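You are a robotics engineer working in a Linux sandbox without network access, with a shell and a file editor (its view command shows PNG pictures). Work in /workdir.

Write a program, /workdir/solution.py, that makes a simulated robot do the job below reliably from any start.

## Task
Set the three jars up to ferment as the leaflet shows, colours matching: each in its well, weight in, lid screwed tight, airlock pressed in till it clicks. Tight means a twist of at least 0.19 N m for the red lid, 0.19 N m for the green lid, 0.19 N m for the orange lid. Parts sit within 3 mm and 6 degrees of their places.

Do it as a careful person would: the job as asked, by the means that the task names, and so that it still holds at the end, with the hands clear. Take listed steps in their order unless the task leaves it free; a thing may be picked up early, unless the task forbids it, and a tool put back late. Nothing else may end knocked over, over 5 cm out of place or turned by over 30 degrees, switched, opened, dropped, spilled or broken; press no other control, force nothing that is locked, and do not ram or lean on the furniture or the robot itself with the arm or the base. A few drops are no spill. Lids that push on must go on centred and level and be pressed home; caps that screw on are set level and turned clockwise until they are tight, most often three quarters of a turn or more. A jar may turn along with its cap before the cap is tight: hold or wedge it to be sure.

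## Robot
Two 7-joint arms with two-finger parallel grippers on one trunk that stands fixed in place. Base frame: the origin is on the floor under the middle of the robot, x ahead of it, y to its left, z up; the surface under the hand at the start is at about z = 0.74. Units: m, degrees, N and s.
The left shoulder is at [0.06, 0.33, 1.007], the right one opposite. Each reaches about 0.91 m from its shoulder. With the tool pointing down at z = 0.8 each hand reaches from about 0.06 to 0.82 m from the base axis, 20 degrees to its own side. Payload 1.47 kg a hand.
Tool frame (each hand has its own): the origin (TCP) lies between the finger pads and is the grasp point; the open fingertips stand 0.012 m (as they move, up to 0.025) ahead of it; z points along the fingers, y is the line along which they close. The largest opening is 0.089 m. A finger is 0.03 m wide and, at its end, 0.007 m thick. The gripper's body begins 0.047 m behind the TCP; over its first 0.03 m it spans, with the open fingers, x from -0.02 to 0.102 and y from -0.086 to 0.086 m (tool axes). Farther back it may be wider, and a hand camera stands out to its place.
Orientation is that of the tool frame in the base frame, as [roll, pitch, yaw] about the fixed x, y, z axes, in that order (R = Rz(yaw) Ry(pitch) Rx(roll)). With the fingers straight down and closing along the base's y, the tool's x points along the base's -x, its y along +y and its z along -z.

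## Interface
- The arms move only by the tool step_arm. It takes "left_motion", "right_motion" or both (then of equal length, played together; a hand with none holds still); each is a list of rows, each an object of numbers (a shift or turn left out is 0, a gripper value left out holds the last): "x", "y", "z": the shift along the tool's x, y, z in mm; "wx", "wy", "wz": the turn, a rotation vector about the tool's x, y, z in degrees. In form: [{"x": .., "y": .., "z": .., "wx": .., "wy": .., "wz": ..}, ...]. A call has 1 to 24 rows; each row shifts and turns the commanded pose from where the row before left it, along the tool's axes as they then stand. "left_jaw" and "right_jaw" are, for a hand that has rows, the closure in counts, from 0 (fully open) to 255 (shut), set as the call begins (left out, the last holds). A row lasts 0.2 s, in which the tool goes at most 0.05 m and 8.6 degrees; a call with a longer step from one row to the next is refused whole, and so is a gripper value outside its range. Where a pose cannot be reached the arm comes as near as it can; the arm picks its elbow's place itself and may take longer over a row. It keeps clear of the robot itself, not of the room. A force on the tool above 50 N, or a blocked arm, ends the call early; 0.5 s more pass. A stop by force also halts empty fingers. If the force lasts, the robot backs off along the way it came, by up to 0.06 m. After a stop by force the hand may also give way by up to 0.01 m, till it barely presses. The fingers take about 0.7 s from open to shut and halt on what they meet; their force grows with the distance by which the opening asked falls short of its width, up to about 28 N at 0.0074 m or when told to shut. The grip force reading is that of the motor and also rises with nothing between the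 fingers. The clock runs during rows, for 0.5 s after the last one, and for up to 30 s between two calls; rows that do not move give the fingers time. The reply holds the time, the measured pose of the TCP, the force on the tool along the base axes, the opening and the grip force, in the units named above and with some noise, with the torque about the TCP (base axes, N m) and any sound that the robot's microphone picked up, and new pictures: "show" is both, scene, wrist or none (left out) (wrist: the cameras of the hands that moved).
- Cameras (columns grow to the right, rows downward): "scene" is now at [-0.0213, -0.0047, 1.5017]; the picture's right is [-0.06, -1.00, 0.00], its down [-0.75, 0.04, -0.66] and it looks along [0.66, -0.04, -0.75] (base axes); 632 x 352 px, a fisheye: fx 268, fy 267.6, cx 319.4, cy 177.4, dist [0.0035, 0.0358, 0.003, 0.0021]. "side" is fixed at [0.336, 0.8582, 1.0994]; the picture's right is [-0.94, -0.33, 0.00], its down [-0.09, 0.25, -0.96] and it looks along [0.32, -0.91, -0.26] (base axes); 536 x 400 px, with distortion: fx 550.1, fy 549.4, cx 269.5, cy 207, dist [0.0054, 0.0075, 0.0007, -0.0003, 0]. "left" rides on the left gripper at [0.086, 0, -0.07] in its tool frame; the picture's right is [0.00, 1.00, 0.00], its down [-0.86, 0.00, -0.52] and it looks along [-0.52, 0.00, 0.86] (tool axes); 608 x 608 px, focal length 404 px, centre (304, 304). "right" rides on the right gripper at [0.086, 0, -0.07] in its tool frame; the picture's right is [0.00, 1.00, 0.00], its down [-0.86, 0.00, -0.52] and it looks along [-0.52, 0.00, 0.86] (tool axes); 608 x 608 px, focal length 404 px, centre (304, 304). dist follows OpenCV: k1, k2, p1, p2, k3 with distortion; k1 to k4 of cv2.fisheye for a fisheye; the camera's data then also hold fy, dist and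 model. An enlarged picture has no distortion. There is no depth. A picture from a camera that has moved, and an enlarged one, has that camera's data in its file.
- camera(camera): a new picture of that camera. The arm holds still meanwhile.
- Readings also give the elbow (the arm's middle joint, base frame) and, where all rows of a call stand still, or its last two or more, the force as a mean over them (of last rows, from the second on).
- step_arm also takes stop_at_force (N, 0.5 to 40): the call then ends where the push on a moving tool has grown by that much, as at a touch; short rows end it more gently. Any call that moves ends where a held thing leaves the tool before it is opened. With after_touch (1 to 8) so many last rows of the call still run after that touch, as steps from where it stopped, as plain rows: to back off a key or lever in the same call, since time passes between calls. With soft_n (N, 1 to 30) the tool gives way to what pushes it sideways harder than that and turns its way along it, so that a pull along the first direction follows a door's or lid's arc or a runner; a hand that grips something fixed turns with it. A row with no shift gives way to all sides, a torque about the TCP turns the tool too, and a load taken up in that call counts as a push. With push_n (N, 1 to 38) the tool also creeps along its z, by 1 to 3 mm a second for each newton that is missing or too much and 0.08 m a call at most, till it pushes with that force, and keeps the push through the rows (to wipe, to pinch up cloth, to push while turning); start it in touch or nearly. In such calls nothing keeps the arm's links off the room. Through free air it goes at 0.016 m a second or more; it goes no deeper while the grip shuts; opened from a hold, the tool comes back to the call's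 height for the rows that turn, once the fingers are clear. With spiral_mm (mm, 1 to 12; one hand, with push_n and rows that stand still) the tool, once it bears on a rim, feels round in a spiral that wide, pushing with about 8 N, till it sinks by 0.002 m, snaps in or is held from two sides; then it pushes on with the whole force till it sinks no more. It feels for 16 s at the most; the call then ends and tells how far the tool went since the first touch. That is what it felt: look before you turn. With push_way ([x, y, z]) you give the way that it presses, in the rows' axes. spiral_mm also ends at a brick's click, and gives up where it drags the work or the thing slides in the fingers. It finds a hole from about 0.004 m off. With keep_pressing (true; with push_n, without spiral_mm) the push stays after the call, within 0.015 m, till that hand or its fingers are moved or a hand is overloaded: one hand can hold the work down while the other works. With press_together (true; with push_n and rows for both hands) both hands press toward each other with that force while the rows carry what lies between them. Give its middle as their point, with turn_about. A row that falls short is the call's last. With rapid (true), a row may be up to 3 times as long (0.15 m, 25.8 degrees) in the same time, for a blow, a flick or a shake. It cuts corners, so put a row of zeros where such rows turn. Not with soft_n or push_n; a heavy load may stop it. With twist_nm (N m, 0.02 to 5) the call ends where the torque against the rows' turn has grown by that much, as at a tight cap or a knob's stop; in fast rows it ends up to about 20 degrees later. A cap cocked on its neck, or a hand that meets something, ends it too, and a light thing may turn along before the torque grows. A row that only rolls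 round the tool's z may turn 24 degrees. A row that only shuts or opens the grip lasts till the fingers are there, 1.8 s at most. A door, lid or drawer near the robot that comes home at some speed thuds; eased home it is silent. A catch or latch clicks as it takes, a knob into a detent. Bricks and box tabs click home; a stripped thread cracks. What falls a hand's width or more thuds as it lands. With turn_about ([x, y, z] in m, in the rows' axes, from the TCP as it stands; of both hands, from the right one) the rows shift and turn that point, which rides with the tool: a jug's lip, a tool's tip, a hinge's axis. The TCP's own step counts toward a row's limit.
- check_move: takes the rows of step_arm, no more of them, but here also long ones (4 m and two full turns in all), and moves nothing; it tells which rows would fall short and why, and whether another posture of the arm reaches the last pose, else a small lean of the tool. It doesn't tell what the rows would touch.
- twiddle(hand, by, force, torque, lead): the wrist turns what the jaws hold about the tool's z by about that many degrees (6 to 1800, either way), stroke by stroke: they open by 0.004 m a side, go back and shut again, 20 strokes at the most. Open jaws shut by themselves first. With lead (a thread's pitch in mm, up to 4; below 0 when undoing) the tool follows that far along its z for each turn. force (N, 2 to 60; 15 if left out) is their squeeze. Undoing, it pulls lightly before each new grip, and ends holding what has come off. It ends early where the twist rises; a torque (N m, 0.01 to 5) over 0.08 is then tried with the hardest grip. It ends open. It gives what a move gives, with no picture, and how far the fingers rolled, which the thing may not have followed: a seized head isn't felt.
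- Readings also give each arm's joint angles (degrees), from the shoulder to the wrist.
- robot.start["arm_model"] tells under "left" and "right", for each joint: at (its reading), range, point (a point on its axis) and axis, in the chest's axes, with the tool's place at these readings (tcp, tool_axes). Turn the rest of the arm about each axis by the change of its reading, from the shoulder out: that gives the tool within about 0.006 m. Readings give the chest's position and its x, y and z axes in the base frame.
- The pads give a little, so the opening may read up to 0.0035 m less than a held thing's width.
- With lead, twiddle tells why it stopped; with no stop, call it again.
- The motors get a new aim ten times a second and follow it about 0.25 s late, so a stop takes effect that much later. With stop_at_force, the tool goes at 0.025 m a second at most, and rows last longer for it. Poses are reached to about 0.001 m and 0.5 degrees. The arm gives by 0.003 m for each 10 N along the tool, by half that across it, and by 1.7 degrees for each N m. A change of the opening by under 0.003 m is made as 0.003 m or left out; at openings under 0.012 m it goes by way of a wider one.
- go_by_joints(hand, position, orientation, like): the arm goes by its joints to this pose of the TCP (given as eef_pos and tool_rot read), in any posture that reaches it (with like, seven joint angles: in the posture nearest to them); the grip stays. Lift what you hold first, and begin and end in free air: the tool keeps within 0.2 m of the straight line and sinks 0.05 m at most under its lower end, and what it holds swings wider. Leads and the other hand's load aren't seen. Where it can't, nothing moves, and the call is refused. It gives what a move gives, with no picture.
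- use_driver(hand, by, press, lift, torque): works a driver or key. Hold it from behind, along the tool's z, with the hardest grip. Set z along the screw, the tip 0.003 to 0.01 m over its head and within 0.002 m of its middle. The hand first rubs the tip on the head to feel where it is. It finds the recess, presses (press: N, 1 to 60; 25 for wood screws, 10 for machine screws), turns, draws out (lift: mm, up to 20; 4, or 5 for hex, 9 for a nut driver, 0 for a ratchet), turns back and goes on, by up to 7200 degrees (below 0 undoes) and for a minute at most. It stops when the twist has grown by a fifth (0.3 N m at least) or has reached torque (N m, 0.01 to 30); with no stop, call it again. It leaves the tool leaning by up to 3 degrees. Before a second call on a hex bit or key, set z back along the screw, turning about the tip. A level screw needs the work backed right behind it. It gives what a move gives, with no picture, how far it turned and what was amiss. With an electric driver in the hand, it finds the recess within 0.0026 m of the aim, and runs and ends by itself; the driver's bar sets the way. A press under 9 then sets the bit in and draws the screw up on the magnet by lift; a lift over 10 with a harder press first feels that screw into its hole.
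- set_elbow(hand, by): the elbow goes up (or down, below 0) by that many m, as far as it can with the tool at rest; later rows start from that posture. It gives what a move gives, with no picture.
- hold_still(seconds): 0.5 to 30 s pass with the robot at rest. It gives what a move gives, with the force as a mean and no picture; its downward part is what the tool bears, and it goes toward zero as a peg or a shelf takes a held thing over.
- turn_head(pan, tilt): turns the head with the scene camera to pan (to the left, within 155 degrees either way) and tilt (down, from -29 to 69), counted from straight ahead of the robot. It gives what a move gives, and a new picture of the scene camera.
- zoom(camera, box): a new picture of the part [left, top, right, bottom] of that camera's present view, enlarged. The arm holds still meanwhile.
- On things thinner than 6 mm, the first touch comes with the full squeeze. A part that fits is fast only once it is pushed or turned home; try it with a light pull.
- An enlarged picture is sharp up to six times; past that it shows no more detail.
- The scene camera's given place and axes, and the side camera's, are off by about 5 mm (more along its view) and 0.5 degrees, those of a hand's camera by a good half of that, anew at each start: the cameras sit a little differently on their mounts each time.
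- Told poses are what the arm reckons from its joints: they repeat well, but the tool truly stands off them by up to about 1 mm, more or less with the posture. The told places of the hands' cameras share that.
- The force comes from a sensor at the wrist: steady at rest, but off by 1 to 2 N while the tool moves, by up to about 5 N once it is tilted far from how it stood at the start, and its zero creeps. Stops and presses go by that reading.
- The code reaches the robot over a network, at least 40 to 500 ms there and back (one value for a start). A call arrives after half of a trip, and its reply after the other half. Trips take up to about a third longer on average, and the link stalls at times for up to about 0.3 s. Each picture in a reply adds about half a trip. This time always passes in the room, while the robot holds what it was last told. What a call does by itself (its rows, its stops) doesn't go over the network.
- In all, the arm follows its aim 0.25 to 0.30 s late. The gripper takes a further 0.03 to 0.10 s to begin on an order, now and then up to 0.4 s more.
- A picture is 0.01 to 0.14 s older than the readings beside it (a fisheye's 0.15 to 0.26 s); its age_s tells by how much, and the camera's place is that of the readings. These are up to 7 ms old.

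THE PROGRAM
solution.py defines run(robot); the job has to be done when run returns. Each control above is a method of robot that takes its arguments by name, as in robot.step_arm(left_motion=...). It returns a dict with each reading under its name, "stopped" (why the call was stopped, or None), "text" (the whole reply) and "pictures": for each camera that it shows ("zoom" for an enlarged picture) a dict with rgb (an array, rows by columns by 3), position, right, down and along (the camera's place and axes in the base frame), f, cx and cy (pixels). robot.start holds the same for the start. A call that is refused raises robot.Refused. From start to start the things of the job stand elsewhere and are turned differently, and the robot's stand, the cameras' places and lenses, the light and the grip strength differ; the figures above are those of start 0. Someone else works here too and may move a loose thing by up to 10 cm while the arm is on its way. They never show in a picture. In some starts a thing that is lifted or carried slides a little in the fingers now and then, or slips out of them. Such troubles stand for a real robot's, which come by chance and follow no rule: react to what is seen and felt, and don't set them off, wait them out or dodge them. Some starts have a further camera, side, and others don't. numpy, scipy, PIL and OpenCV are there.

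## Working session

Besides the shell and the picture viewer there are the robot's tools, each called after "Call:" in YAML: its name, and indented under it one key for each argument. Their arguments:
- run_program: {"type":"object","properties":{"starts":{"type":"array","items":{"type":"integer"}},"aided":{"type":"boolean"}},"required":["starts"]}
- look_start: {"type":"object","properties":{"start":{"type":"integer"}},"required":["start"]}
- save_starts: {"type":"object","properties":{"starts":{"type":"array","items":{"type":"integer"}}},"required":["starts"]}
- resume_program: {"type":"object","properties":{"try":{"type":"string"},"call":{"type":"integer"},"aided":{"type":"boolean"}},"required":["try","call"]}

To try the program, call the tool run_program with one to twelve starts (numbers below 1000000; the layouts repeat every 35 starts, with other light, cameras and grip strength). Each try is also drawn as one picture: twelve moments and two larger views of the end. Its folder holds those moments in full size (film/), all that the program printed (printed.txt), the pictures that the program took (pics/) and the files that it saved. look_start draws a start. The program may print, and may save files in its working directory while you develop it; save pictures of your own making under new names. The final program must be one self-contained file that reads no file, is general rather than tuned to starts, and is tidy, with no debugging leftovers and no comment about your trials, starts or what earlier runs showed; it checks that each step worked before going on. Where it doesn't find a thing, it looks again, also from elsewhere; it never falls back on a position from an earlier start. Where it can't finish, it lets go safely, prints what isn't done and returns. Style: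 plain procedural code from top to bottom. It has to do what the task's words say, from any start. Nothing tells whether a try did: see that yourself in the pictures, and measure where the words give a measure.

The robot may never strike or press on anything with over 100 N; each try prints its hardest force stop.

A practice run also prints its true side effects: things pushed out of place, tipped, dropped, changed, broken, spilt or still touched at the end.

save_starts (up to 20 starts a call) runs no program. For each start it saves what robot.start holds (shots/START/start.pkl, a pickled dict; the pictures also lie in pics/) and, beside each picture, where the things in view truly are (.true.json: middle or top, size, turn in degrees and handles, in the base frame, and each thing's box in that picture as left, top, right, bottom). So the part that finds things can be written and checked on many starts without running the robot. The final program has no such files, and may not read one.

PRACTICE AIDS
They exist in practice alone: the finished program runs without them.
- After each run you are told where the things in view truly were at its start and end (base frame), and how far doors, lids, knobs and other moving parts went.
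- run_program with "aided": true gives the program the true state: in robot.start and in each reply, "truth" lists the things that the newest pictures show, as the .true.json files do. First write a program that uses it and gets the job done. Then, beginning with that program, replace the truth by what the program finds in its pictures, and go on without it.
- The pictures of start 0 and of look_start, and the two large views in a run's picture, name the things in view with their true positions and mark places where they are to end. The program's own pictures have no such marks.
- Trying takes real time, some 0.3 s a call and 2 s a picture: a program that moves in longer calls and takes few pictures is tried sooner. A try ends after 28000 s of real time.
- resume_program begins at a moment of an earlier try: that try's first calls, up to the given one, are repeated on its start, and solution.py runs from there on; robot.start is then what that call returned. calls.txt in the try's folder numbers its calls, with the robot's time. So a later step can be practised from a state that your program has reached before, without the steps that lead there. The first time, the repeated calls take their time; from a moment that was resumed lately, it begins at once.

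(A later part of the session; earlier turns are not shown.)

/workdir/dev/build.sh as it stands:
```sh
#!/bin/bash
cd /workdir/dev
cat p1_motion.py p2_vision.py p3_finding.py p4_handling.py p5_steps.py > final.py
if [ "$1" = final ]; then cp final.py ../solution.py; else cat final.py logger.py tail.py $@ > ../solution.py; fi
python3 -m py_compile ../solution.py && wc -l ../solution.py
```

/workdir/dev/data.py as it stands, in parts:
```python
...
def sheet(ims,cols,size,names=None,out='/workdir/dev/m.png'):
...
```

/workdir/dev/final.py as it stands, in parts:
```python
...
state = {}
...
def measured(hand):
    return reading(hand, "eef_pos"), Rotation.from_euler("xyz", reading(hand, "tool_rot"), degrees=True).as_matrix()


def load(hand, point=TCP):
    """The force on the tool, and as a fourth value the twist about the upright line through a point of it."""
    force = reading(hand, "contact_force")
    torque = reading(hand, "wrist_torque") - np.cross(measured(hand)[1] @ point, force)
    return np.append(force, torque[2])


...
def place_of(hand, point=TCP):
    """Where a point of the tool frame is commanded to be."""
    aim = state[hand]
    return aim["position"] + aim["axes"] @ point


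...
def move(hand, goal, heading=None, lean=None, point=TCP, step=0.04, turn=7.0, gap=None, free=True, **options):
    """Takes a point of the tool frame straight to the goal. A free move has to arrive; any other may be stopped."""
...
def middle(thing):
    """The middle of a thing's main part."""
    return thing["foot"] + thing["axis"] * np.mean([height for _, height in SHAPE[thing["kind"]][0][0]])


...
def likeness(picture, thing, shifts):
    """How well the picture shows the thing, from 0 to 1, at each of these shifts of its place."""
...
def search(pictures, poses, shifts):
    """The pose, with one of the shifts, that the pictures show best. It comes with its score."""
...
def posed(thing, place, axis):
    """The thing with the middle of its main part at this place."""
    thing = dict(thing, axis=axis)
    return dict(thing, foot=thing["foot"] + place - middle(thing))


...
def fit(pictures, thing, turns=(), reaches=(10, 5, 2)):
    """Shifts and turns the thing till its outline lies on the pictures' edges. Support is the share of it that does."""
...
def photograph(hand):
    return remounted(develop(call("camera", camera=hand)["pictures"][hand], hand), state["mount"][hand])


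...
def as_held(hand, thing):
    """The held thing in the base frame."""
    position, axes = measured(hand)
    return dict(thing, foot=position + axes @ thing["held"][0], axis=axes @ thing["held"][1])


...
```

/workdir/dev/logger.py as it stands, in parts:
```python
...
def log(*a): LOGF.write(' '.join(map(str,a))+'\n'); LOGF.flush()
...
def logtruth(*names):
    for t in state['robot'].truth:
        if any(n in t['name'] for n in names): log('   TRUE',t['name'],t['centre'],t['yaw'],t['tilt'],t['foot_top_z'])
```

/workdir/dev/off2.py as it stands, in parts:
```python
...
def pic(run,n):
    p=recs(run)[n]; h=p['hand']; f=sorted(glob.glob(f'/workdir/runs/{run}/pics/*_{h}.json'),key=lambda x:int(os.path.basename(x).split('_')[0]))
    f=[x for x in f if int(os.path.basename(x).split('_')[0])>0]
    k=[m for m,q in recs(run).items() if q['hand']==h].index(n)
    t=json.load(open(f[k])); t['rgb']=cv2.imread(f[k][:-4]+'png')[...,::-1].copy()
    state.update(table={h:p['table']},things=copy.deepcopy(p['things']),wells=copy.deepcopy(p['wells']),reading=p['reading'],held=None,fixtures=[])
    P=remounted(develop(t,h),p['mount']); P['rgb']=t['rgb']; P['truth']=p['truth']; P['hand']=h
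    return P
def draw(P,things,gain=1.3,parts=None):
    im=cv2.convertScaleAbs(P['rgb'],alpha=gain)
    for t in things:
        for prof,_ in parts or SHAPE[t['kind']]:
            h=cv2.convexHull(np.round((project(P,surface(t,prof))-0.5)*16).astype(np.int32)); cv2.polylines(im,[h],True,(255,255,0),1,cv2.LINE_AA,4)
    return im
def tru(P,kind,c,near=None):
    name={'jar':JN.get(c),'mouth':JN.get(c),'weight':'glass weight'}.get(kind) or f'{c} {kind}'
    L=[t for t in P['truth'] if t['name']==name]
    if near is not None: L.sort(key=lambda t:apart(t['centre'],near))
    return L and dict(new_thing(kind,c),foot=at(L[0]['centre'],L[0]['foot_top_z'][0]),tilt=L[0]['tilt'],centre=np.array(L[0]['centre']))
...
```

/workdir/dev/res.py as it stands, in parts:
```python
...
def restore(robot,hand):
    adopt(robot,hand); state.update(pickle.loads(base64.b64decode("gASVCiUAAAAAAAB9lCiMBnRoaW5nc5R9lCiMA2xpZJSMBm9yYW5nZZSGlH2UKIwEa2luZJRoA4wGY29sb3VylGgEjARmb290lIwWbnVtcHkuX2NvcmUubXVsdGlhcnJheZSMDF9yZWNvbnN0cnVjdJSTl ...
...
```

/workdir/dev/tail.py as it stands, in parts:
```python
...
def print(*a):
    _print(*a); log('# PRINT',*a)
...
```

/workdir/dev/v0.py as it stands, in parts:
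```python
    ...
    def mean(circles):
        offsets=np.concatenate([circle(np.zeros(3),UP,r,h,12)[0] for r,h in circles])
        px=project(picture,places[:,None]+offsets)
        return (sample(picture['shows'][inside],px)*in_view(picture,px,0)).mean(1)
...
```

View /workdir/dev/m.png

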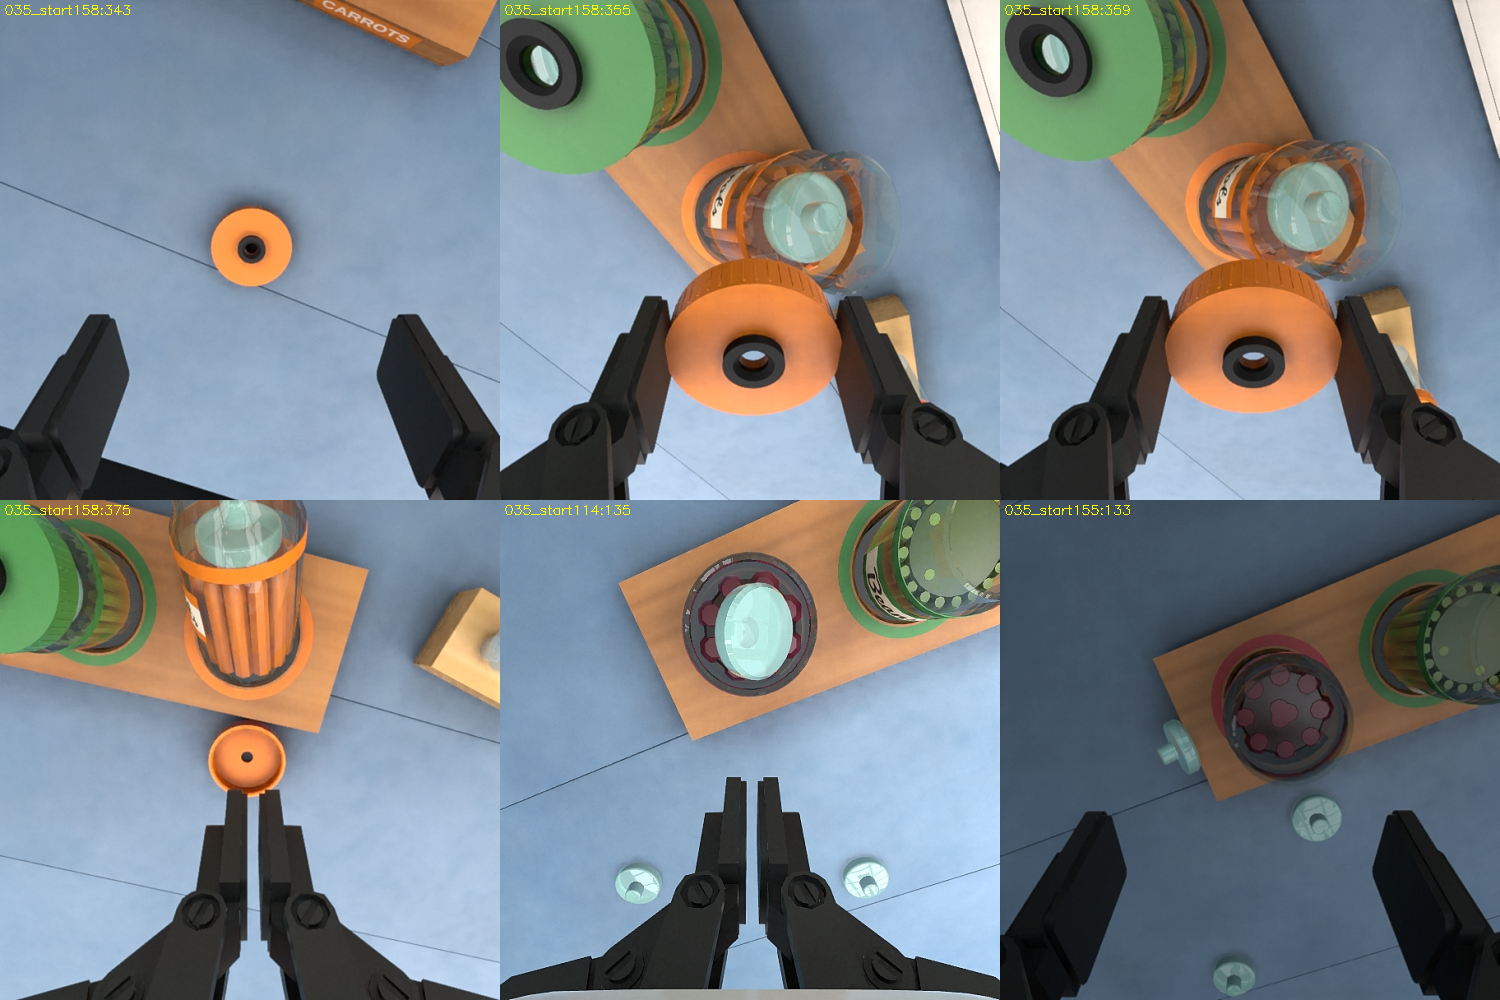

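```bash
cd /workdir; sed -n '350,357p' runs/035_start158/calls.txt | cut -c1-400; cat dev/mkres.py dev/adopt.py dev/e15.py
```

```text
350 601.0 s step_arm
351 601.1 s camera
352 604.3 s step_arm
353 606.3 s step_arm
354 608.5 s step_arm
355 608.6 s camera
356 610.2 s step_arm
357 611.3 s step_arm
# mkres.py RUN PICCALL [stop-after kind] -> res.py : restores the program's knowledge at that picture
import sys,pickle,base64
run,n=sys.argv[1],int(sys.argv[2])
P=pickle.load(open(f'/workdir/runs/{run}/pics.pkl','rb')); p=[q for q in P if q['n']<=n][-1]
S=dict(things=p['things'],wells=p['wells'],mount={q['hand']:q['mount'] for q in P if q['n']<=n},table={q['hand']:q['table'] for q in P})
S['mount']={q['hand']:q['mount'] for q in P}
S['fixtures']=p.get('fixtures') or [(t['foot'][0],t['foot'][1],0.045,0.768) for t in P[9]['things'].values() if t['kind']=='airlock']
if 'top' in p: S['top']=p['top']
open('res.py','w').write(f'''
import base64
def restore(robot,hand):
    adopt(robot,hand); state.update(pickle.loads(base64.b64decode("{base64.b64encode(pickle.dumps(S)).decode()}")))
def go_on(*names):
    for kind,colours,is_done,work,_ in STEPS:
        for c in colours:
            t=state['things'][kind,c]
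            if not t['placed'] and (not names or f'{{c}} {{kind}}' in names): complete(t,is_done,work)
''')

def adopt(robot,hand):
    state.update(robot=robot, reading=robot.start, hand=hand, held=None, clicks=0, top=RIM + 0.008, table={}, fixtures=[],things={},wells={})
    state["head shift"], state["mount"] = np.zeros(3), {h: np.zeros(6) for h in SIDE}
    for h in SIDE:
        p,a=measured(h); r=reading(h,'tool_rot')
        state[h]=dict(position=p,axes=attitude(r[2],-r[1]),heading=r[2],lean=-r[1])
def _run(robot):
    restore(robot,'right')
    for t in state['things'].values(): t['tried']=[]
    go_on(WHAT); withdraw()
```

```bash
cd /workdir/dev; python3 mkres.py 035_start158 351; cat > e17.py <<'E'
def _run(robot):
    restore(robot,'right'); lid=state['things']['lid','orange']; state['held']=lid
    goal=np.array([0.7009,-0.1522,0.8655]); foot=lid['held'][0]; s=place_of('right',foot)
    for k in range(1,9):
        move('right',s+(goal-s)*k/8,point=foot,step=0.014)
        P=photograph('right'); logtruth('carrot','orange lid')
E
./build.sh adopt.py res.py e17.py
```

```text
1500 ../solution.py
```

Call:
resume_program:
  try: "035_start158"
  call: 353
  aided: true

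```text
start 158: the program ran to its end; ended at 615 s after 16 calls; force stops 0; side effects: pj lid2 is still touched; picture: runs/036_start158/film.png
truly, at the start (base frame, m): jar board middle [0.695, -0.047, 0.754], turned -87.0 degrees; beet jar middle [0.825, 0.282, 0.794], turned -43.0 degrees; glass weight middle [0.445, 0.209, 0.751], turned -103.0 degrees; bean jar middle [0.675, 0.307, 0.794], turned -111.0 degrees; glass weight middle [0.521, 0.255, 0.751], turned -101.0 degrees; carrot jar middle [0.651, 0.205, 0.794], turned -97.0 degrees; glass weight middle [0.582, 0.092, 0.751], turned -75.0 degrees; red lid middle [0.613, -0.483, 0.75], turned -70.0 degrees; red airlock middle [0.725, -0.381, 0.793], turned -100.0 degrees; green lid middle [0.52, -0.345, 0.75], turned -70.0 degrees; green airlock middle [0.713, -0.45, 0.793], turned -100.0 degrees; orange lid middle [0.481, -0.147, 0.75], turned -113.0 degrees; orange airlock middle [0.737, -0.312, 0.793], turned -100.0 degrees; airlock stand middle [0.725, -0.381, 0.754], turned -100.0 degrees
truly, at the end (base frame, m): jar board middle [0.695, -0.046, 0.754], turned -87.0 degrees; beet jar middle [0.69, 0.059, 0.802], turned -75.0 degrees; glass weight middle [0.74, -0.139, 0.829], turned -150.0 degrees; bean jar middle [0.695, -0.045, 0.802], turned -141.0 degrees; glass weight middle [0.69, 0.059, 0.829], turned -115.0 degrees; carrot jar middle [0.723, -0.144, 0.808], turned -176.0 degrees; glass weight middle [0.695, -0.046, 0.829], turned -78.0 degrees; red lid middle [0.69, 0.059, 0.854], turned -68.0 degrees; red airlock middle [0.725, -0.381, 0.793], turned -100.0 degrees; green lid middle [0.695, -0.045, 0.854], turned -86.0 degrees; green airlock middle [0.713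, -0.45, 0.793], turned -100.0 degrees; orange lid middle [0.701, -0.151, 0.876], turned -83.0 degrees; orange airlock middle [0.737, -0.312, 0.793], turned -100.0 degrees; leaflet middle [0.954, -0.175, 0.873], turned -85.0 degrees; airlock stand middle [0.725, -0.381, 0.754], turned -100.0 degrees
calls 16 t 615.3 real 22 cpu 1
```

```bash
cd /workdir; cut -c1-150 runs/036_start158/log.txt; cd dev; python3 - <<'E'
import glob,cv2
from data import sheet
f=sorted(glob.glob('/workdir/runs/036_start158/pics/*_right.png'))[-8:]
sheet([cv2.imread(x)[...,::-1] for x in f[2:]],3,480,[x[-14:] for x in f[2:]])
E
```

```text
1 607.1 r 0.6157 -0.1667 0.8908 | -179.9 -0.1 60.7 F 0.2 0.3 0.2 T -0.04 0.04 -0.01 g 0.06 q -12 29 35 96 -18 60 -32
  PIC 2 right
   TRUE carrot jar [0.701, -0.151, 0.802] -169.0 0 [0.748, 0.856]
   TRUE orange lid [0.613, -0.17, 0.876] -81.0 25 [0.849, 0.903]
3 608.9 r 0.6282 -0.1635 0.8918 | 180.0 -0.1 60.8 F 0.2 0.2 0.2 T -0.03 0.04 0.0 g 0.06 q -11 31 34 92 -19 62 -32
  PIC 4 right
   TRUE carrot jar [0.701, -0.151, 0.802] -169.0 0 [0.748, 0.856]
   TRUE orange lid [0.625, -0.167, 0.878] -81.0 25 [0.851, 0.905]
5 609.9 r 0.6404 -0.1612 0.8893 | -179.9 -0.1 60.8 F 0.1 0.3 0.4 T -0.05 0.03 -0.01 g 0.06 q -10 34 34 88 -20 63 -32
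  PIC 6 right
   TRUE carrot jar [0.701, -0.151, 0.802] -169.0 0 [0.748, 0.856]
   TRUE orange lid [0.637, -0.165, 0.875] -81.0 25 [0.848, 0.902]
7 610.9 r 0.653 -0.159 0.8897 | -179.9 0.0 60.8 F 0.1 0.0 0.3 T -0.01 0.02 -0.01 g 0.06 q -8 36 33 84 -21 65 -32
  PIC 8 right
   TRUE carrot jar [0.701, -0.151, 0.802] -169.0 0 [0.748, 0.856]
   TRUE orange lid [0.65, -0.163, 0.875] -81.0 25 [0.848, 0.902]
9 611.8 r 0.6654 -0.155 0.8954 | 179.9 -0.3 60.9 F -5.7 -0.8 9.2 T -0.04 0.04 -0.01 g 0.06 q -7 39 32 79 -21 67 -32
  PIC 10 right
   TRUE carrot jar [0.706, -0.149, 0.805] -170.0 7 [0.747, 0.863]
   TRUE orange lid [0.663, -0.159, 0.881] -81.0 25 [0.855, 0.908]
11 613.1 r 0.679 -0.1535 0.8863 | 179.5 -0.1 60.4 F -1.1 -0.7 3.8 T -0.05 -0.03 0.02 g 0.06 q -5 42 31 75 -22 67 -32
  PIC 12 right
   TRUE carrot jar [0.714, -0.146, 0.808] -173.0 20 [0.745, 0.871]
   TRUE orange lid [0.677, -0.157, 0.872] -83.0 1 [0.861, 0.883]
13 614.3 r 0.6907 -0.15 0.8872 | 179.8 0.1 60.5 F -0.8 -0.1 1.2 T -0.01 0.03 0.0 g 0.06 q -3 45 30 69 -23 70 -33
  PIC 14 right
   TRUE carrot jar [0.719, -0.145, 0.809] -174.0 27 [0.744, 0.873]
   TRUE orange lid [0.688, -0.153, 0.873] -83.0 1 [0.862, 0.884]
15 615.3 r 0.704 -0.1474 0.8902 | 179.8 0.1 60.4 F 0.2 0.2 0.4 T -0.04 0.04 -0.01 g 0.06 q -1 48 30 63 -23 73 -33
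  PIC 16 right
   TRUE carrot jar [0.723, -0.144, 0.808] -176.0 34 [0.743, 0.873]
   TRUE orange lid [0.701, -0.151, 0.876] -83.0 1 [0.865, 0.887]
```

View /workdir/dev/m.png

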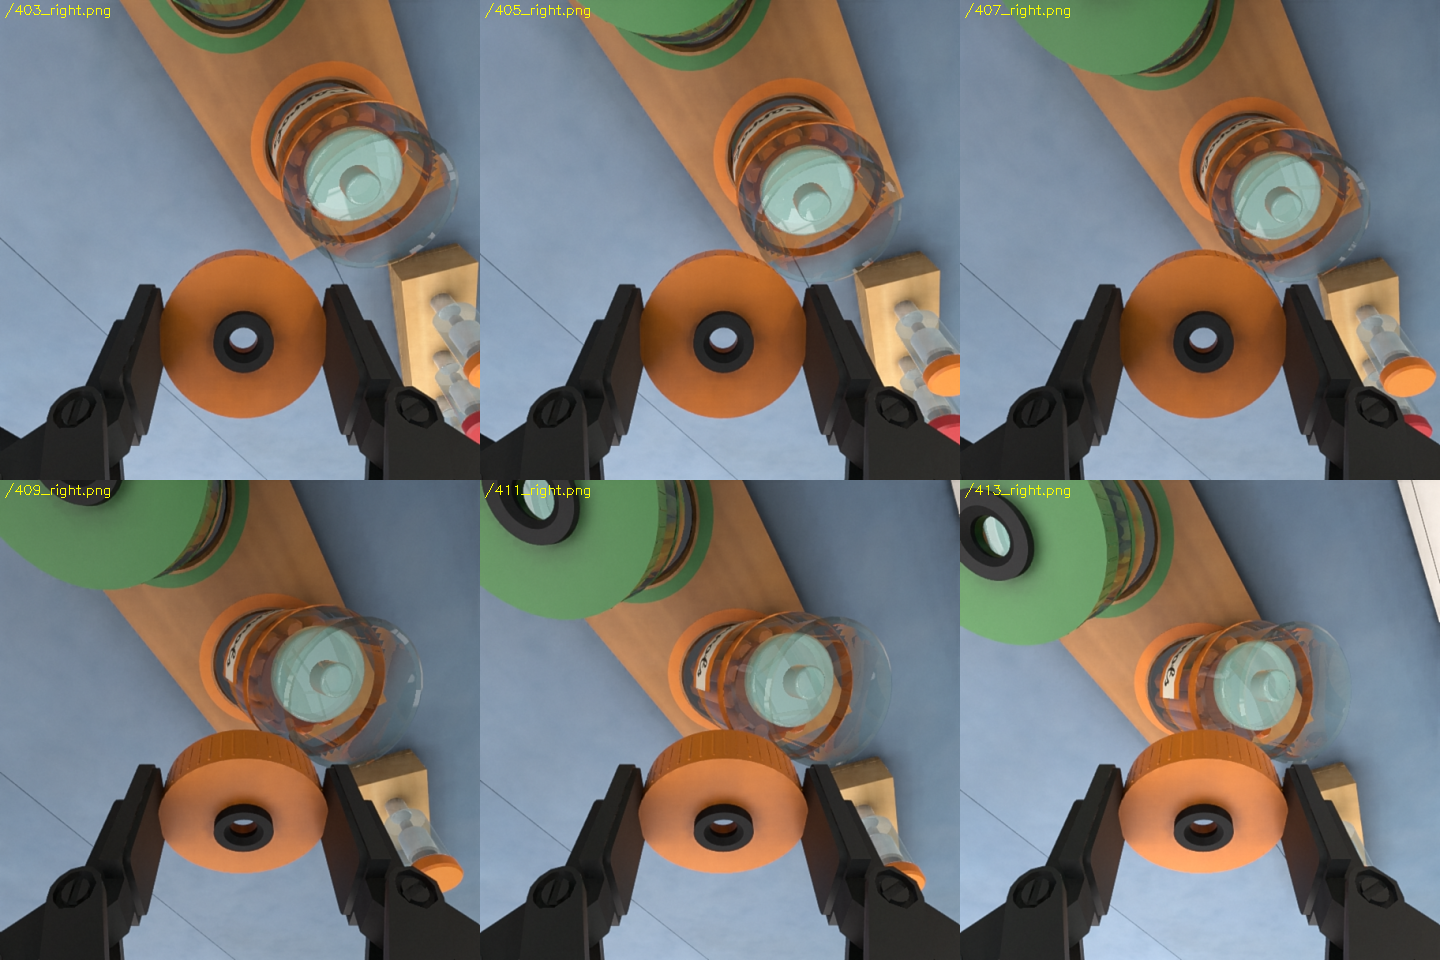

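```bash
cd /workdir; python3 - <<'E'
import glob,re,os,collections,numpy as np
N=collections.Counter()
for d in sorted(glob.glob('runs/0[23]*_start*')):
    f=d+'/log.txt'
    if not os.path.exists(f): continue
    cur=None;rot=None
    for l in open(f):
        m=re.match(r'\d+ \S+ [lr] \S+ \S+ \S+ \| \S+ (\S+) ',l)
        if m: rot=-float(m[1])
        m=re.match(r'# picked (\w+) (\w+) .* tilt (\S+) sc',l)
        if m: cur=(m[1],m[2],float(m[3])); first=None; N[m[2]]+=1
        m=re.match(r'# inspect \[\s*(\S+)\s+(\S+)\s+(\S+)\s*\] lean (\S+) best (\S+) err \[\s*(\S+)\s+(\S+)\s+(\S+)\s*\] true tilt (\d+)',l)
        if m and cur and cur[2]<3:
            v=[float(x) for x in m.groups()]
            if first is None: first=v; l0=rot
            exp=abs(rot-l0); nom={'jar':78,'weight':41.5,'lid':25.5,'airlock':70}[cur[1]]
            if abs(v[8]-exp)>4 or np.linalg.norm(v[5:8])>3.5 or abs(v[2]-first[2])>3 or abs(v[3]-l0)>4: print(os.path.basename(d),cur[:2],'foot',v[:3],'lean',v[3],'at',rot,'picked',l0,'best',v[4],'err',v[5:8],'tt',v[8])
print(N)
E
```

```text
021_start36 ('orange', 'lid') foot [-8.3, -0.4, 25.4] lean 5.2 at 5.0 picked 4.8 best 0.74 err [-1.0, -0.3, -7.0] tt 2.0
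021_start38 ('red', 'lid') foot [-7.6, 0.2, 21.4] lean 15.5 at 12.1 picked 12.0 best 0.92 err [-0.5, -1.2, -0.1] tt 3.0
021_start39 ('orange', 'airlock') foot [-27.5, -0.1, 71.1] lean 19.9 at 20.0 picked 19.9 best 0.48 err [-1.7, -2.0, -4.2] tt 1.0
021_start46 ('red', 'jar') foot [-48.9, 0.1, 85.3] lean 30.0 at 30.0 picked 29.9 best 0.47 err [-0.7, 0.4, -20.3] tt 0.0
021_start46 ('green', 'airlock') foot [-26.6, 0.1, 71.2] lean 20.2 at 20.2 picked 20.2 best 0.71 err [0.4, -0.8, -0.4] tt 0.0
026_start35 ('orange', 'jar') foot [-47.8, 1.0, 87.7] lean 28.4 at 28.2 picked 28.1 best 0.46 err [0.6, 0.1, -19.8] tt 0.0
026_start43 ('orange', 'jar') foot [-36.1, 0.0, 73.0] lean 25.3 at 24.9 picked 24.9 best 0.27 err [-22.9, -0.5, -0.2] tt 1.0
026_start43 ('orange', 'jar') foot [-36.1, 0.0, 73.0] lean 25.3 at 25.3 picked 24.9 best 0.18 err [-18.5, 13.1, 0.6] tt 1.0
026_start43 ('orange', 'jar') foot [-36.1, 0.0, 73.0] lean 25.3 at 25.3 picked 24.9 best 0.26 err [-17.9, 12.6, -0.5] tt 1.0
026_start43 ('orange', 'jar') foot [-36.1, 0.0, 73.0] lean 25.3 at 25.3 picked 24.9 best 0.14 err [-18.7, 12.9, 0.4] tt 1.0
026_start43 ('orange', 'jar') foot [-36.1, 0.0, 73.0] lean 25.3 at 25.3 picked 24.9 best 0.13 err [-17.6, 13.4, 0.1] tt 0.0
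026_start53 ('red', 'lid') foot [-9.6, -0.2, 27.5] lean 24.0 at 23.8 picked 24.0 best 0.83 err [0.6, 1.4, -5.9] tt 1.0
026_start77 ('green', 'airlock') foot [-26.5, 0.1, 72.0] lean 19.9 at 19.9 picked 19.9 best 0.47 err [-1.1, -0.4, -3.8] tt 1.0
027_start12 ('red', 'jar') foot [-32.1, -0.2, 70.7] lean 24.5 at 30.0 picked 30.0 best 0.5 err [1.4, 0.8, 1.3] tt 0.0
027_start35 ('orange', 'jar') foot [-30.3, 0.6, 70.2] lean 23.5 at 27.9 picked 27.9 best 0.48 err [1.2, -0.7, 1.9] tt 0.0
027_start35 ('orange', 'jar') foot [-46.7, 0.6, 87.8] lean 28.3 at 27.9 picked 27.9 best 0.48 err [0.4, -0.3, -20.2] tt 0.0
027_start40 ('green', 'weight') foot [-1.5, 0.0, 44.4] lean 0.1 at -0.1 picked -0.1 best 0.8 err [-8.5, -0.6, -5.0] tt 16.0
027_start40 ('green', 'weight') foot [-1.5, 0.0, 44.4] lean 0.1 at 0.2 picked -0.1 best 0.56 err [-7.4, -3.5, -4.7] tt 16.0
027_start40 ('green', 'weight') foot [-1.5, 0.0, 44.4] lean 0.1 at 0.3 picked -0.1 best 0.52 err [-8.2, -3.1, -4.5] tt 15.0
027_start40 ('green', 'weight') foot [-1.5, 0.0, 44.4] lean 0.1 at -0.0 picked -0.1 best 0.56 err [-7.8, -3.3, -3.8] tt 15.0
027_start40 ('green', 'weight') foot [-1.5, 0.0, 44.4] lean 0.1 at 0.3 picked -0.1 best 0.52 err [-8.4, -3.6, -4.5] tt 14.0
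027_start53 ('orange', 'jar') foot [-31.8, 0.4, 71.3] lean 24.0 at 24.1 picked 23.9 best 0.31 err [0.3, -5.9, 25.2] tt 16.0
027_start53 ('orange', 'lid') foot [-6.3, -0.0, 25.3] lean -0.1 at -0.1 picked -0.1 best 0.84 err [-0.3, -1.1, -5.3] tt 0.0
027_start77 ('green', 'airlock') foot [-25.7, 0.4, 73.6] lean 20.0 at 19.9 picked 19.9 best 0.7 err [-0.9, -0.5, -0.5] tt 0.0
031_start79 ('orange', 'jar') foot [-48.9, 0.3, 85.5] lean 29.4 at 29.8 picked 29.9 best 0.46 err [1.4, -0.7, -19.2] tt 0.0
031_start80 ('orange', 'jar') foot [-39.6, 0.1, 66.1] lean 31.1 at 31.2 picked 31.1 best 0.29 err [2.0, -6.9, 25.5] tt 15.0
031_start81 ('green', 'jar') foot [-22.9, 0.2, 80.6] lean 15.0 at 14.9 picked 15.1 best 0.53 err [0.6, 0.1, -0.7] tt 0.0
034_start105 ('orange', 'jar') foot [-45.1, -0.1, 86.3] lean 28.7 at 28.2 picked 28.0 best 0.46 err [-0.5, -0.7, -19.5] tt 0.0
034_start117 ('red', 'lid') foot [-7.7, -0.0, 23.1] lean 15.3 at 12.0 picked 12.1 best 0.84 err [0.4, 0.8, -0.8] tt 3.0
034_start117 ('red', 'lid') foot [-7.5, 0.3, 22.2] lean 15.3 at 15.2 picked 12.1 best 0.88 err [-0.3, 1.6, -0.3] tt 0.0
034_start76 ('green', 'jar') foot [-23.5, 0.6, 84.9] lean 15.3 at 15.2 picked 15.0 best 0.53 err [-0.3, 1.1, -0.9] tt 0.0
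035_start151 ('green', 'weight') foot [-0.2, 0.1, 44.7] lean 0.1 at 0.2 picked -0.2 best 0.63 err [-0.6, 0.0, 0.0] tt 0.0
035_start158 ('red', 'jar') foot [-29.3, -0.4, 79.1] lean 19.8 at 19.9 picked 20.0 best 0.54 err [-0.3, 0.2, -0.9] tt 0.0
035_start159 ('green', 'lid') foot [-5.9, -0.4, 21.5] lean 5.4 at 4.1 picked 4.0 best 0.55 err [0.3, 0.1, -0.7] tt 1.0
Counter({'weight': 250, 'lid': 215, 'airlock': 204, 'jar': 195})
```

```bash
cd /workdir/dev; cat > t39.py <<'E'
# table of all inspect pictures -> insp.pkl
import glob,re,os,pickle
out=[]
for d in sorted(glob.glob('/workdir/runs/0[23]*_start*')):
    f=d+'/log.txt'; r=os.path.basename(d)
    if not os.path.exists(d+'/pics.pkl') or not os.path.exists(f) or r[:3] not in ('021','026','027','031','034','035','037','038','039','040'): continue
    cur=None;n=None
    for l in open(f):
        if l.startswith('  PIC'): n=int(l.split()[1])
        m=re.match(r'# picked (\w+) (\w+) .* tilt (\S+) sc',l)
        if m: cur=(m[1],m[2],float(m[3])); k=0
        m=re.match(r'# inspect \[\s*(\S+)\s+(\S+)\s+(\S+)\s*\] lean (\S+) best (\S+) err \[\s*(\S+)\s+(\S+)\s+(\S+)\s*\] true tilt (\d+)',l)
        if m and cur: out.append(dict(run=r,n=n,colour=cur[0],kind=cur[1],tilt0=cur[2],k=k,v=[float(x) for x in m.groups()])); k+=1
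pickle.dump(out,open('insp.pkl','wb')); print(len(out))
E
python3 t39.py; python3 - <<'E'
from off2 import *
I=pickle.load(open('insp.pkl','rb'))
B=[i for i in I if i['tilt0']<3 and np.linalg.norm(i['v'][5:8])>3.5]
seen=set();ims=[];lab=[]
for i in B:
    key=(i['run'],i['colour'],i['kind'])
    if key in seen: continue
    seen.add(key); P=pic(i['run'],i['n']); t=state['things'][i['kind'],i['colour']]
    ims.append(draw(P,[as_held(P['hand'],t)],1.2)[100:]); lab.append(f"{i['run']}:{i['n']} {i['v'][5:]}")
print(lab)
sheet([np.pad(m,((0,100),(0,0),(0,0))) for m in ims[:12]],4,400,lab)
E
```

```text
1513
['021_start36:396 [-1.0, -0.3, -7.0, 2.0]', '021_start39:532 [-1.7, -2.0, -4.2, 1.0]', '021_start46:83 [-0.7, 0.4, -20.3, 0.0]', '026_start35:41 [0.6, 0.1, -19.8, 0.0]', '026_start43:35 [-22.9, -0.5, -0.2, 1.0]', '026_start53:200 [0.6, 1.4, -5.9, 1.0]', '026_start77:544 [-1.1, -0.4, -3.8, 1.0]', '027_start35:42 [0.4, -0.3, -20.2, 0.0]', '027_start40:264 [-8.5, -0.6, -5.0, 16.0]', '027_start53:40 [0.3, -5.9, 25.2, 16.0]', '027_start53:441 [-0.3, -1.1, -5.3, 0.0]', '031_start79:42 [1.4, -0.7, -19.2, 0.0]', '031_start80:44 [2.0, -6.9, 25.5, 15.0]', '034_start105:39 [-0.5, -0.7, -19.5, 0.0]']
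```

View /workdir/dev/m.png

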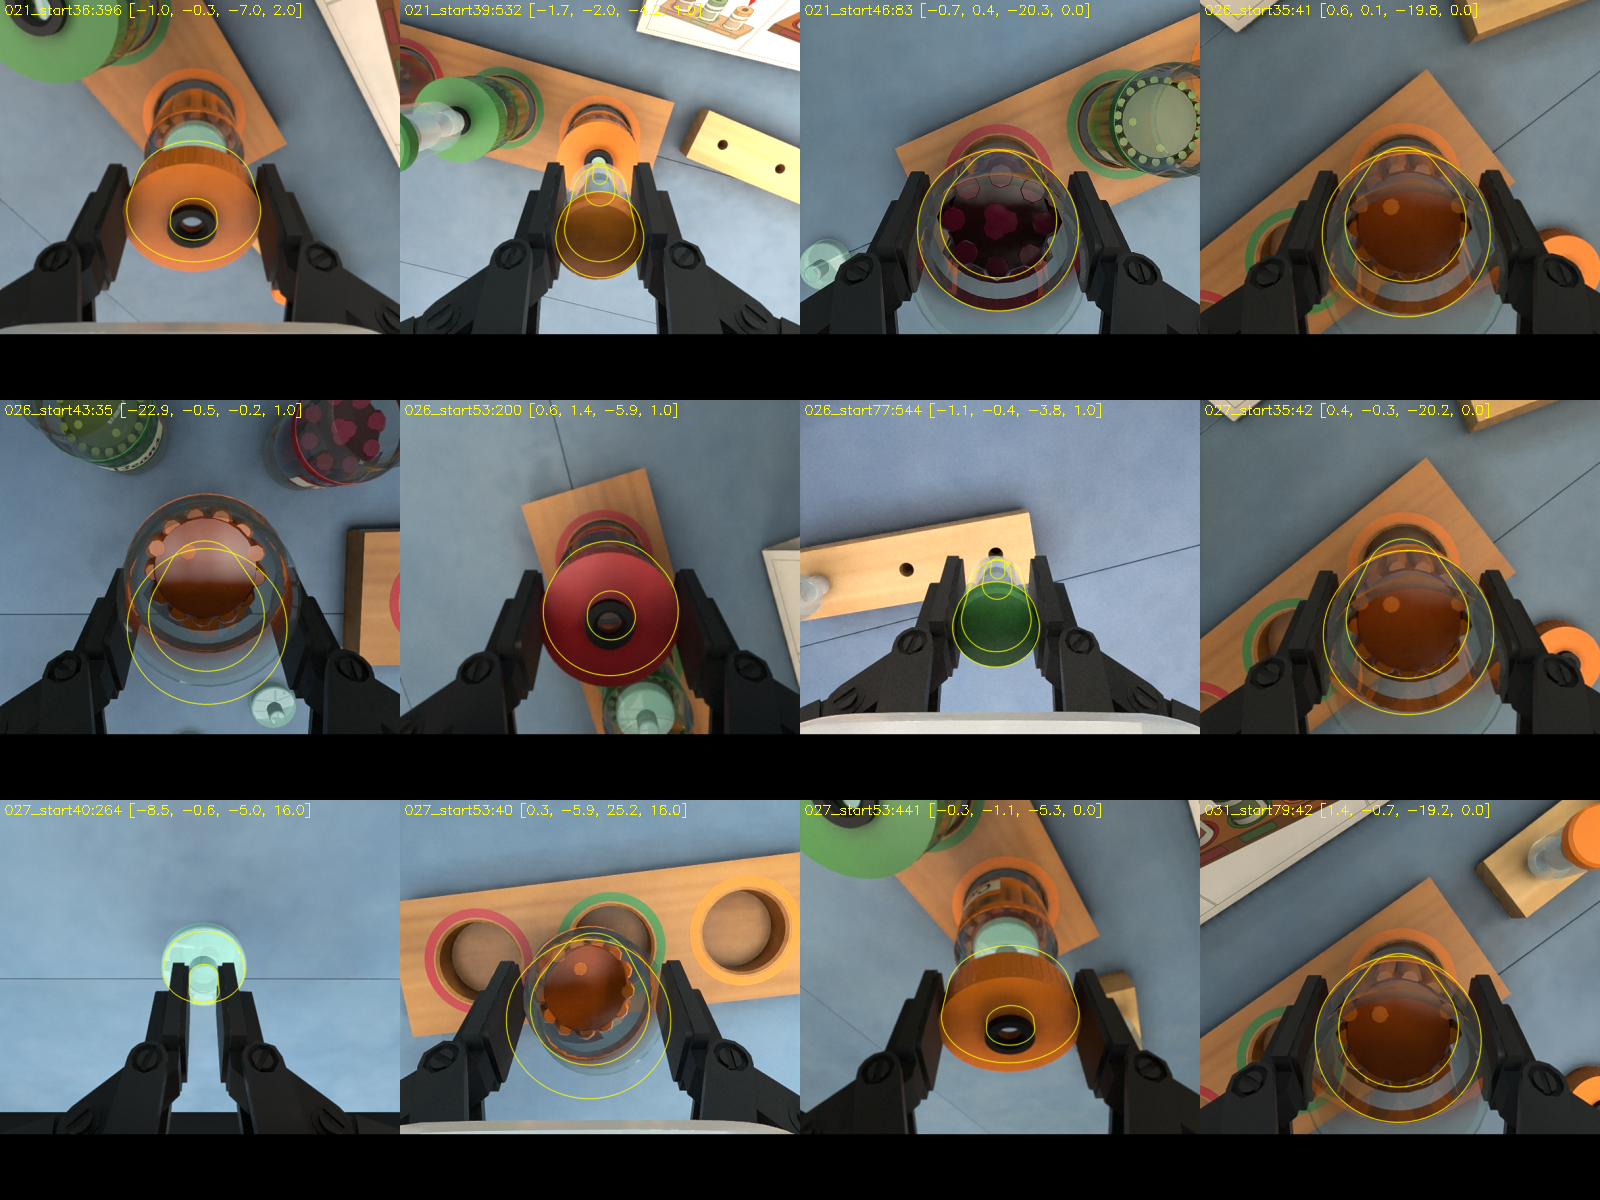

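```bash
cd /workdir/dev; cat > t40.py <<'E'
# candidates of the in-hand search, with truth -> cand.pkl
from off2 import *
from multiprocessing import Pool
cv2.setNumThreads(1)
H={'jar':0.108,'weight':0.022,'lid':0.020,'airlock':0.083}
exec(open('insp_new.py').read())
I=pickle.load(open('insp.pkl','rb'))
rng=np.random.default_rng(0)
I=[i for i in I if i['tilt0']<3 and i['run'] not in ('027_start53x',)]
B=[i for i in I if np.linalg.norm(i['v'][5:8])>3.5 or abs(i['v'][2]-{'jar':73,'weight':41.5,'lid':26,'airlock':71}[i['kind']])>{'jar':7}.get(i['kind'],2.5)]
N=[I[k] for k in rng.permutation(len(I))[:int(sys.argv[1])] if I[k] not in B]
X=[dict(run='036_start158',n=n,colour='orange',kind='lid',k=1) for n in (2,6,8)]
kinds=sys.argv[2:] or list(H)
def one(i):
    P=pic(i['run'],i['n']); t=state['things'][i['kind'],i['colour']]; h=P['hand']
    e=as_held(h,t); T=tru(P,i['kind'],i['colour'],e['foot'])
    if not T: return None
    t0=time.time(); C=held_poses(P,e,measured(h)[1][:,1])
    f=lambda p:dict(err=(p['foot']+p['axis']*H[i['kind']]/2-T['centre'])*1e3,terr=math.degrees(math.acos(min(1,p['axis'][2])))-T['tilt'],score=p.get('score'),support=p.get('support'),
        shift=np.linalg.norm(middle(p)-middle(e))*1e3,side=(middle(p)-middle(e))@measured(h)[1][:,1]*1e3,turn=math.degrees(math.acos(min(1,p['axis']@e['axis']))),turns=p.get('turns'))
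    return dict(i,e=f(e),C=[f(p) for p in C],t=time.time()-t0)
if __name__=='__main__':
    with Pool(2) as p: R=[r for r in p.map(one,[i for i in sorted(B+N+X,key=lambda i:i['run']) if i['kind'] in kinds],8) if r]
    pickle.dump(R,open('cand.pkl','wb')); print(len(R),np.mean([r['t'] for r in R]))
E
cat > insp_new.py <<'E'
def held_poses(picture, expected, pivot):
    shifts = np.arange(-0.026, 0.0261, 0.001)[:, None] * picture["down"]
    out = [dict(fit([picture], expected, (), (8, 4, 2)),turns=0),dict(fit([picture], expected, [pivot], (8, 4, 2)),turns=1)]
    for angle in range(-36, 37, 12):
        axis = Rotation.from_rotvec(angle * pivot, degrees=True).apply(expected["axis"])
        poses = [posed(expected, middle(expected) + depth * picture["along"], axis) for depth in np.arange(-0.02, 0.0251, 0.003)]
        seed = search([picture], poses, shifts)
        out.append(dict(fit([picture], seed, [pivot], (8, 4, 2)),turns=1))
        if angle == 0: out.append(dict(fit([picture], seed, [], (8, 4, 2)),turns=0))
    return [dict(p, score=float(likeness(picture, p, np.zeros((1, 3)))[0])) for p in out]
E
cat > t41.py <<'E'
import pickle,numpy as np,sys
np.set_printoptions(precision=1,suppress=True)
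R=pickle.load(open('cand.pkl','rb'))
def fmt(c): return f"[err {c['err']} t {c['terr']:.0f} sc {c['score']:.2f} su {c['support']:.2f} sh {c['shift']:.1f} tu {c['turn']:.0f}]"
def merit(c,kind): return c['support']+c['score']-0.06*(c['shift']>2)-0.06*c['turns']-0.04*(c['turn']>5)-0.1*max(0,abs(c['side'])-2)
for kind in ('jar','weight','lid','airlock'):
    S=[r for r in R if r['kind']==kind]
    if not S: continue
    bad=0; E=[]
    for r in S:
        b=max(r['C'],key=lambda c:merit(c,kind)); slid=np.linalg.norm(r['e']['err'])>3.5 or abs(r['e']['terr'])>5
        wrong=np.linalg.norm(b['err'])>3.5 or abs(b['terr'])>5; E.append([*b['err'],b['terr']])
        bad+=wrong
        if (wrong and bad<7) or (slid and '-v' in sys.argv):
            o=min(r['C'],key=lambda c:np.linalg.norm(c['err'])+abs(c['terr'])/2)
            print(' ','BAD' if wrong else 'ok ',r['run'],r['n'],r['colour'],'SLID' if slid else '',fmt(b),'stay %.2f %.2f'%(r['C'][0]['score'],r['C'][0]['support']),'| closest '+fmt(o) if wrong else '')
    st=np.array([[r['C'][0]['score'],r['C'][0]['support']] for r in S if np.linalg.norm(r['e']['err'])<3])
    print(kind,len(S),'bad',bad,'median abs',np.median(np.abs(E),0),'stay score/support pct',(np.percentile(st,[2,10,50],axis=0)*100).T.round().tolist())
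E
time python3 t40.py 330; python3 t41.py -v
```

```text
495 0.4985419364890667
  BAD 026_start35 41 orange  [err [ 3.2 -1.7  4.2] t 2 sc 0.45 su 0.29 sh 4.7 tu 2] stay 0.46 0.17 | closest [err [ 2.6 -0.9  3.2] t 0 sc 0.46 su 0.17 sh 2.8 tu 0]
  ok  026_start43 35 orange SLID [err [-0.5 -0.1  0.3] t -0 sc 0.67 su 0.52 sh 22.3 tu 0] stay 0.27 0.00 
  BAD 026_start43 37 orange SLID [err [-0.6 -1.   1. ] t 15 sc 0.44 su 0.16 sh 27.7 tu 16] stay 0.18 0.00 | closest [err [ 2.6 -1.8  2.2] t -1 sc 0.36 su 0.09 sh 25.9 tu 0]
  BAD 026_start43 45 orange SLID [err [ 1.6 -3.2  2.5] t -1 sc 0.44 su 0.11 sh 25.2 tu 0] stay 0.18 0.00 | closest [err [ 0.6 -2.4  2.6] t 2 sc 0.47 su 0.10 sh 23.0 tu 3]
  BAD 026_start43 72 orange SLID [err [-3.3  1.5 -6.6] t 37 sc 0.52 su 0.14 sh 8.6 tu 38] stay 0.16 0.00 | closest [err [ 0.3 -1.9  2.3] t -1 sc 0.44 su 0.11 sh 24.2 tu 0]
  BAD 026_start43 113 orange SLID [err [-0.8  0.2 -4.1] t 36 sc 0.51 su 0.14 sh 10.9 tu 36] stay 0.14 0.00 | closest [err [ 4.1 -3.1  3.1] t 0 sc 0.33 su 0.07 sh 27.4 tu 0]
  BAD 026_start49 38 orange  [err [-14.4  11.2 -21.9] t 18 sc 0.51 su 0.38 sh 23.7 tu 18] stay 0.47 0.31 | closest [err [ 2.1 -0.8  1.9] t 0 sc 0.47 su 0.27 sh 3.8 tu 0]
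  BAD 027_start35 42 orange SLID [err [-4.4  1.8 -7.5] t 4 sc 0.48 su 0.29 sh 12.4 tu 0] stay 0.45 0.23 | closest [err [ 3.5 -2.2  4.2] t 4 sc 0.45 su 0.26 sh 2.3 tu 0]
  BAD 027_start53 40 orange SLID [err [ 9.  -6.2 13. ] t 2 sc 0.39 su 0.27 sh 18.3 tu 18] stay 0.31 0.10 | closest [err [ 1.4 -8.1  1.7] t 8 sc 0.33 su 0.10 sh 23.7 tu 23]
  BAD 031_start80 44 orange SLID [err [-1.4 -5.8 -1.2] t -5 sc 0.51 su 0.22 sh 27.3 tu 10] stay 0.37 0.12 | closest [err [-1.4 -5.8 -1.2] t -5 sc 0.51 su 0.22 sh 27.3 tu 10]
  ok  034_start76 66 green SLID [err [-0.4  0.5 -0.7] t 0 sc 0.65 su 0.52 sh 7.3 tu 0] stay 0.63 0.22 
jar 95 bad 14 median abs [0.6 0.6 0.7 0.2] stay score/support pct [[44.0, 48.0, 59.0], [21.0, 29.0, 49.0]]
  ok  027_start40 264 green SLID [err [-0.2 -0.2 -0.3] t -1 sc 0.74 su 0.79 sh 8.3 tu 15] stay 0.65 0.38 
  BAD 027_start40 268 green SLID [err [-1.7 -1.  -0.2] t -6 sc 0.70 su 0.56 sh 6.9 tu 10] stay 0.67 0.42 | closest [err [-1.7 -1.  -0.2] t -6 sc 0.70 su 0.54 sh 6.9 tu 10]
  BAD 027_start40 272 green SLID [err [-2.1 -0.6  0.6] t -15 sc 0.67 su 0.44 sh 8.4 tu 0] stay 0.67 0.44 | closest [err [-2.4 -0.7 -0.7] t -5 sc 0.70 su 0.51 sh 6.5 tu 10]
  BAD 027_start40 285 green SLID [err [-1.9 -0.8  0.1] t -6 sc 0.70 su 0.53 sh 6.8 tu 9] stay 0.68 0.36 | closest [err [-1.9 -0.8  0.1] t -6 sc 0.70 su 0.53 sh 6.8 tu 9]
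  BAD 027_start40 306 green SLID [err [-2.5 -1.4  0.3] t -14 sc 0.68 su 0.49 sh 7.9 tu 0] stay 0.68 0.49 | closest [err [-0.5 -0.6 -0.2] t -1 sc 0.70 su 0.46 sh 8.3 tu 13]
  ok  027_start50 144 green SLID [err [ 0.2 -0.7  0. ] t 0 sc 0.67 su 0.78 sh 4.2 tu 0] stay 0.67 0.78 
weight 113 bad 4 median abs [0.6 0.6 0.4 0.1] stay score/support pct [[63.0, 65.0, 67.0], [40.0, 53.0, 71.0]]
  ok  021_start36 396 orange SLID [err [-1.6  0.1 -2.5] t 0 sc 0.71 su 0.74 sh 4.5 tu 2] stay 0.72 0.66 
  ok  021_start38 182 red SLID [err [-0.4 -1.2 -0.1] t 0 sc 0.91 su 0.91 sh 3.5 tu 3] stay 0.91 0.52 
  ok  026_start53 200 red SLID [err [-0.5  0.1 -0.6] t -1 sc 0.84 su 0.81 sh 5.6 tu 0] stay 0.84 0.81 
  ok  027_start53 441 orange SLID [err [-0.7 -1.  -0.7] t 0 sc 0.89 su 0.83 sh 4.7 tu 0] stay 0.89 0.83 
  ok  034_start117 246 red SLID [err [ 0.4  0.8 -0.8] t 0 sc 0.87 su 0.84 sh 3.2 tu 3] stay 0.86 0.49 
  ok  035_start148 363 green SLID [err [-0.9 -0.1 -1.4] t 0 sc 0.65 su 0.59 sh 2.4 tu 0] stay 0.65 0.59 
  ok  035_start159 267 green SLID [err [-0.1  0.2 -0.7] t 0 sc 0.65 su 0.55 sh 3.4 tu 1] stay 0.65 0.42 
  ok  036_start158 2 orange SLID [err [ 0.2 -1.2  0.1] t 0 sc 0.88 su 0.84 sh 0.2 tu 26] stay 0.60 0.27 
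  ok  036_start158 6 orange SLID [err [ 0.2 -0.8 -0.4] t 0 sc 0.88 su 0.88 sh 0.8 tu 26] stay 0.64 0.16 
  ok  036_start158 8 orange SLID [err [ 0.2 -0.5 -0.2] t 0 sc 0.89 su 0.89 sh 0.5 tu 26] stay 0.64 0.19 
lid 107 bad 0 median abs [0.4 0.5 0.4 0.1] stay score/support pct [[60.0, 64.0, 78.0], [27.0, 50.0, 80.0]]
  BAD 021_start38 519 orange  [err [-12.8   1.6  -2.6] t 16 sc 0.89 su 0.54 sh 3.6 tu 17] stay 0.62 0.53 | closest [err [-0.9 -1.5  0.6] t -1 sc 0.62 su 0.53 sh 1.8 tu 0]
  BAD 021_start38 523 orange  [err [-16.3  -5.7  -0.6] t 25 sc 0.88 su 0.58 sh 5.7 tu 25] stay 0.58 0.46 | closest [err [ 0.1 -1.   1.3] t 0 sc 0.58 su 0.49 sh 0.5 tu 0]
  BAD 021_start39 532 orange  [err [-1.7 -1.9 -4.2] t -1 sc 0.36 su 0.47 sh 2.6 tu 0] stay 0.36 0.47 | closest [err [-1.7 -1.8 -4.1] t -1 sc 0.35 su 0.43 sh 2.5 tu 0]
  BAD 027_start40 621 red  [err [-2.7 -2.  -1.2] t 3 sc 0.64 su 0.69 sh 1.6 tu 4] stay 0.63 0.60 | closest [err [ 0.3 -0.1  0.5] t -1 sc 0.63 su 0.59 sh 0.6 tu 0]
  BAD 027_start40 718 orange  [err [-3.8 -1.7 -1.4] t 4 sc 0.63 su 0.72 sh 2.1 tu 5] stay 0.61 0.56 | closest [err [ 0.3 -0.4  0.7] t -1 sc 0.61 su 0.56 sh 0.4 tu 0]
  BAD 027_start77 482 green SLID [err [-20.1  -9.6   0.7] t 32 sc 0.87 su 0.59 sh 9.9 tu 32] stay 0.61 0.67 | closest [err [-0.7 -0.9 -0.5] t 0 sc 0.61 su 0.67 sh 5.2 tu 0]
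airlock 180 bad 11 median abs [0.6 0.6 0.4 0.8] stay score/support pct [[44.0, 58.0, 63.0], [49.0, 54.0, 67.0]]
real	2m16.279s
user	4m14.061s
sys	0m3.208s
```

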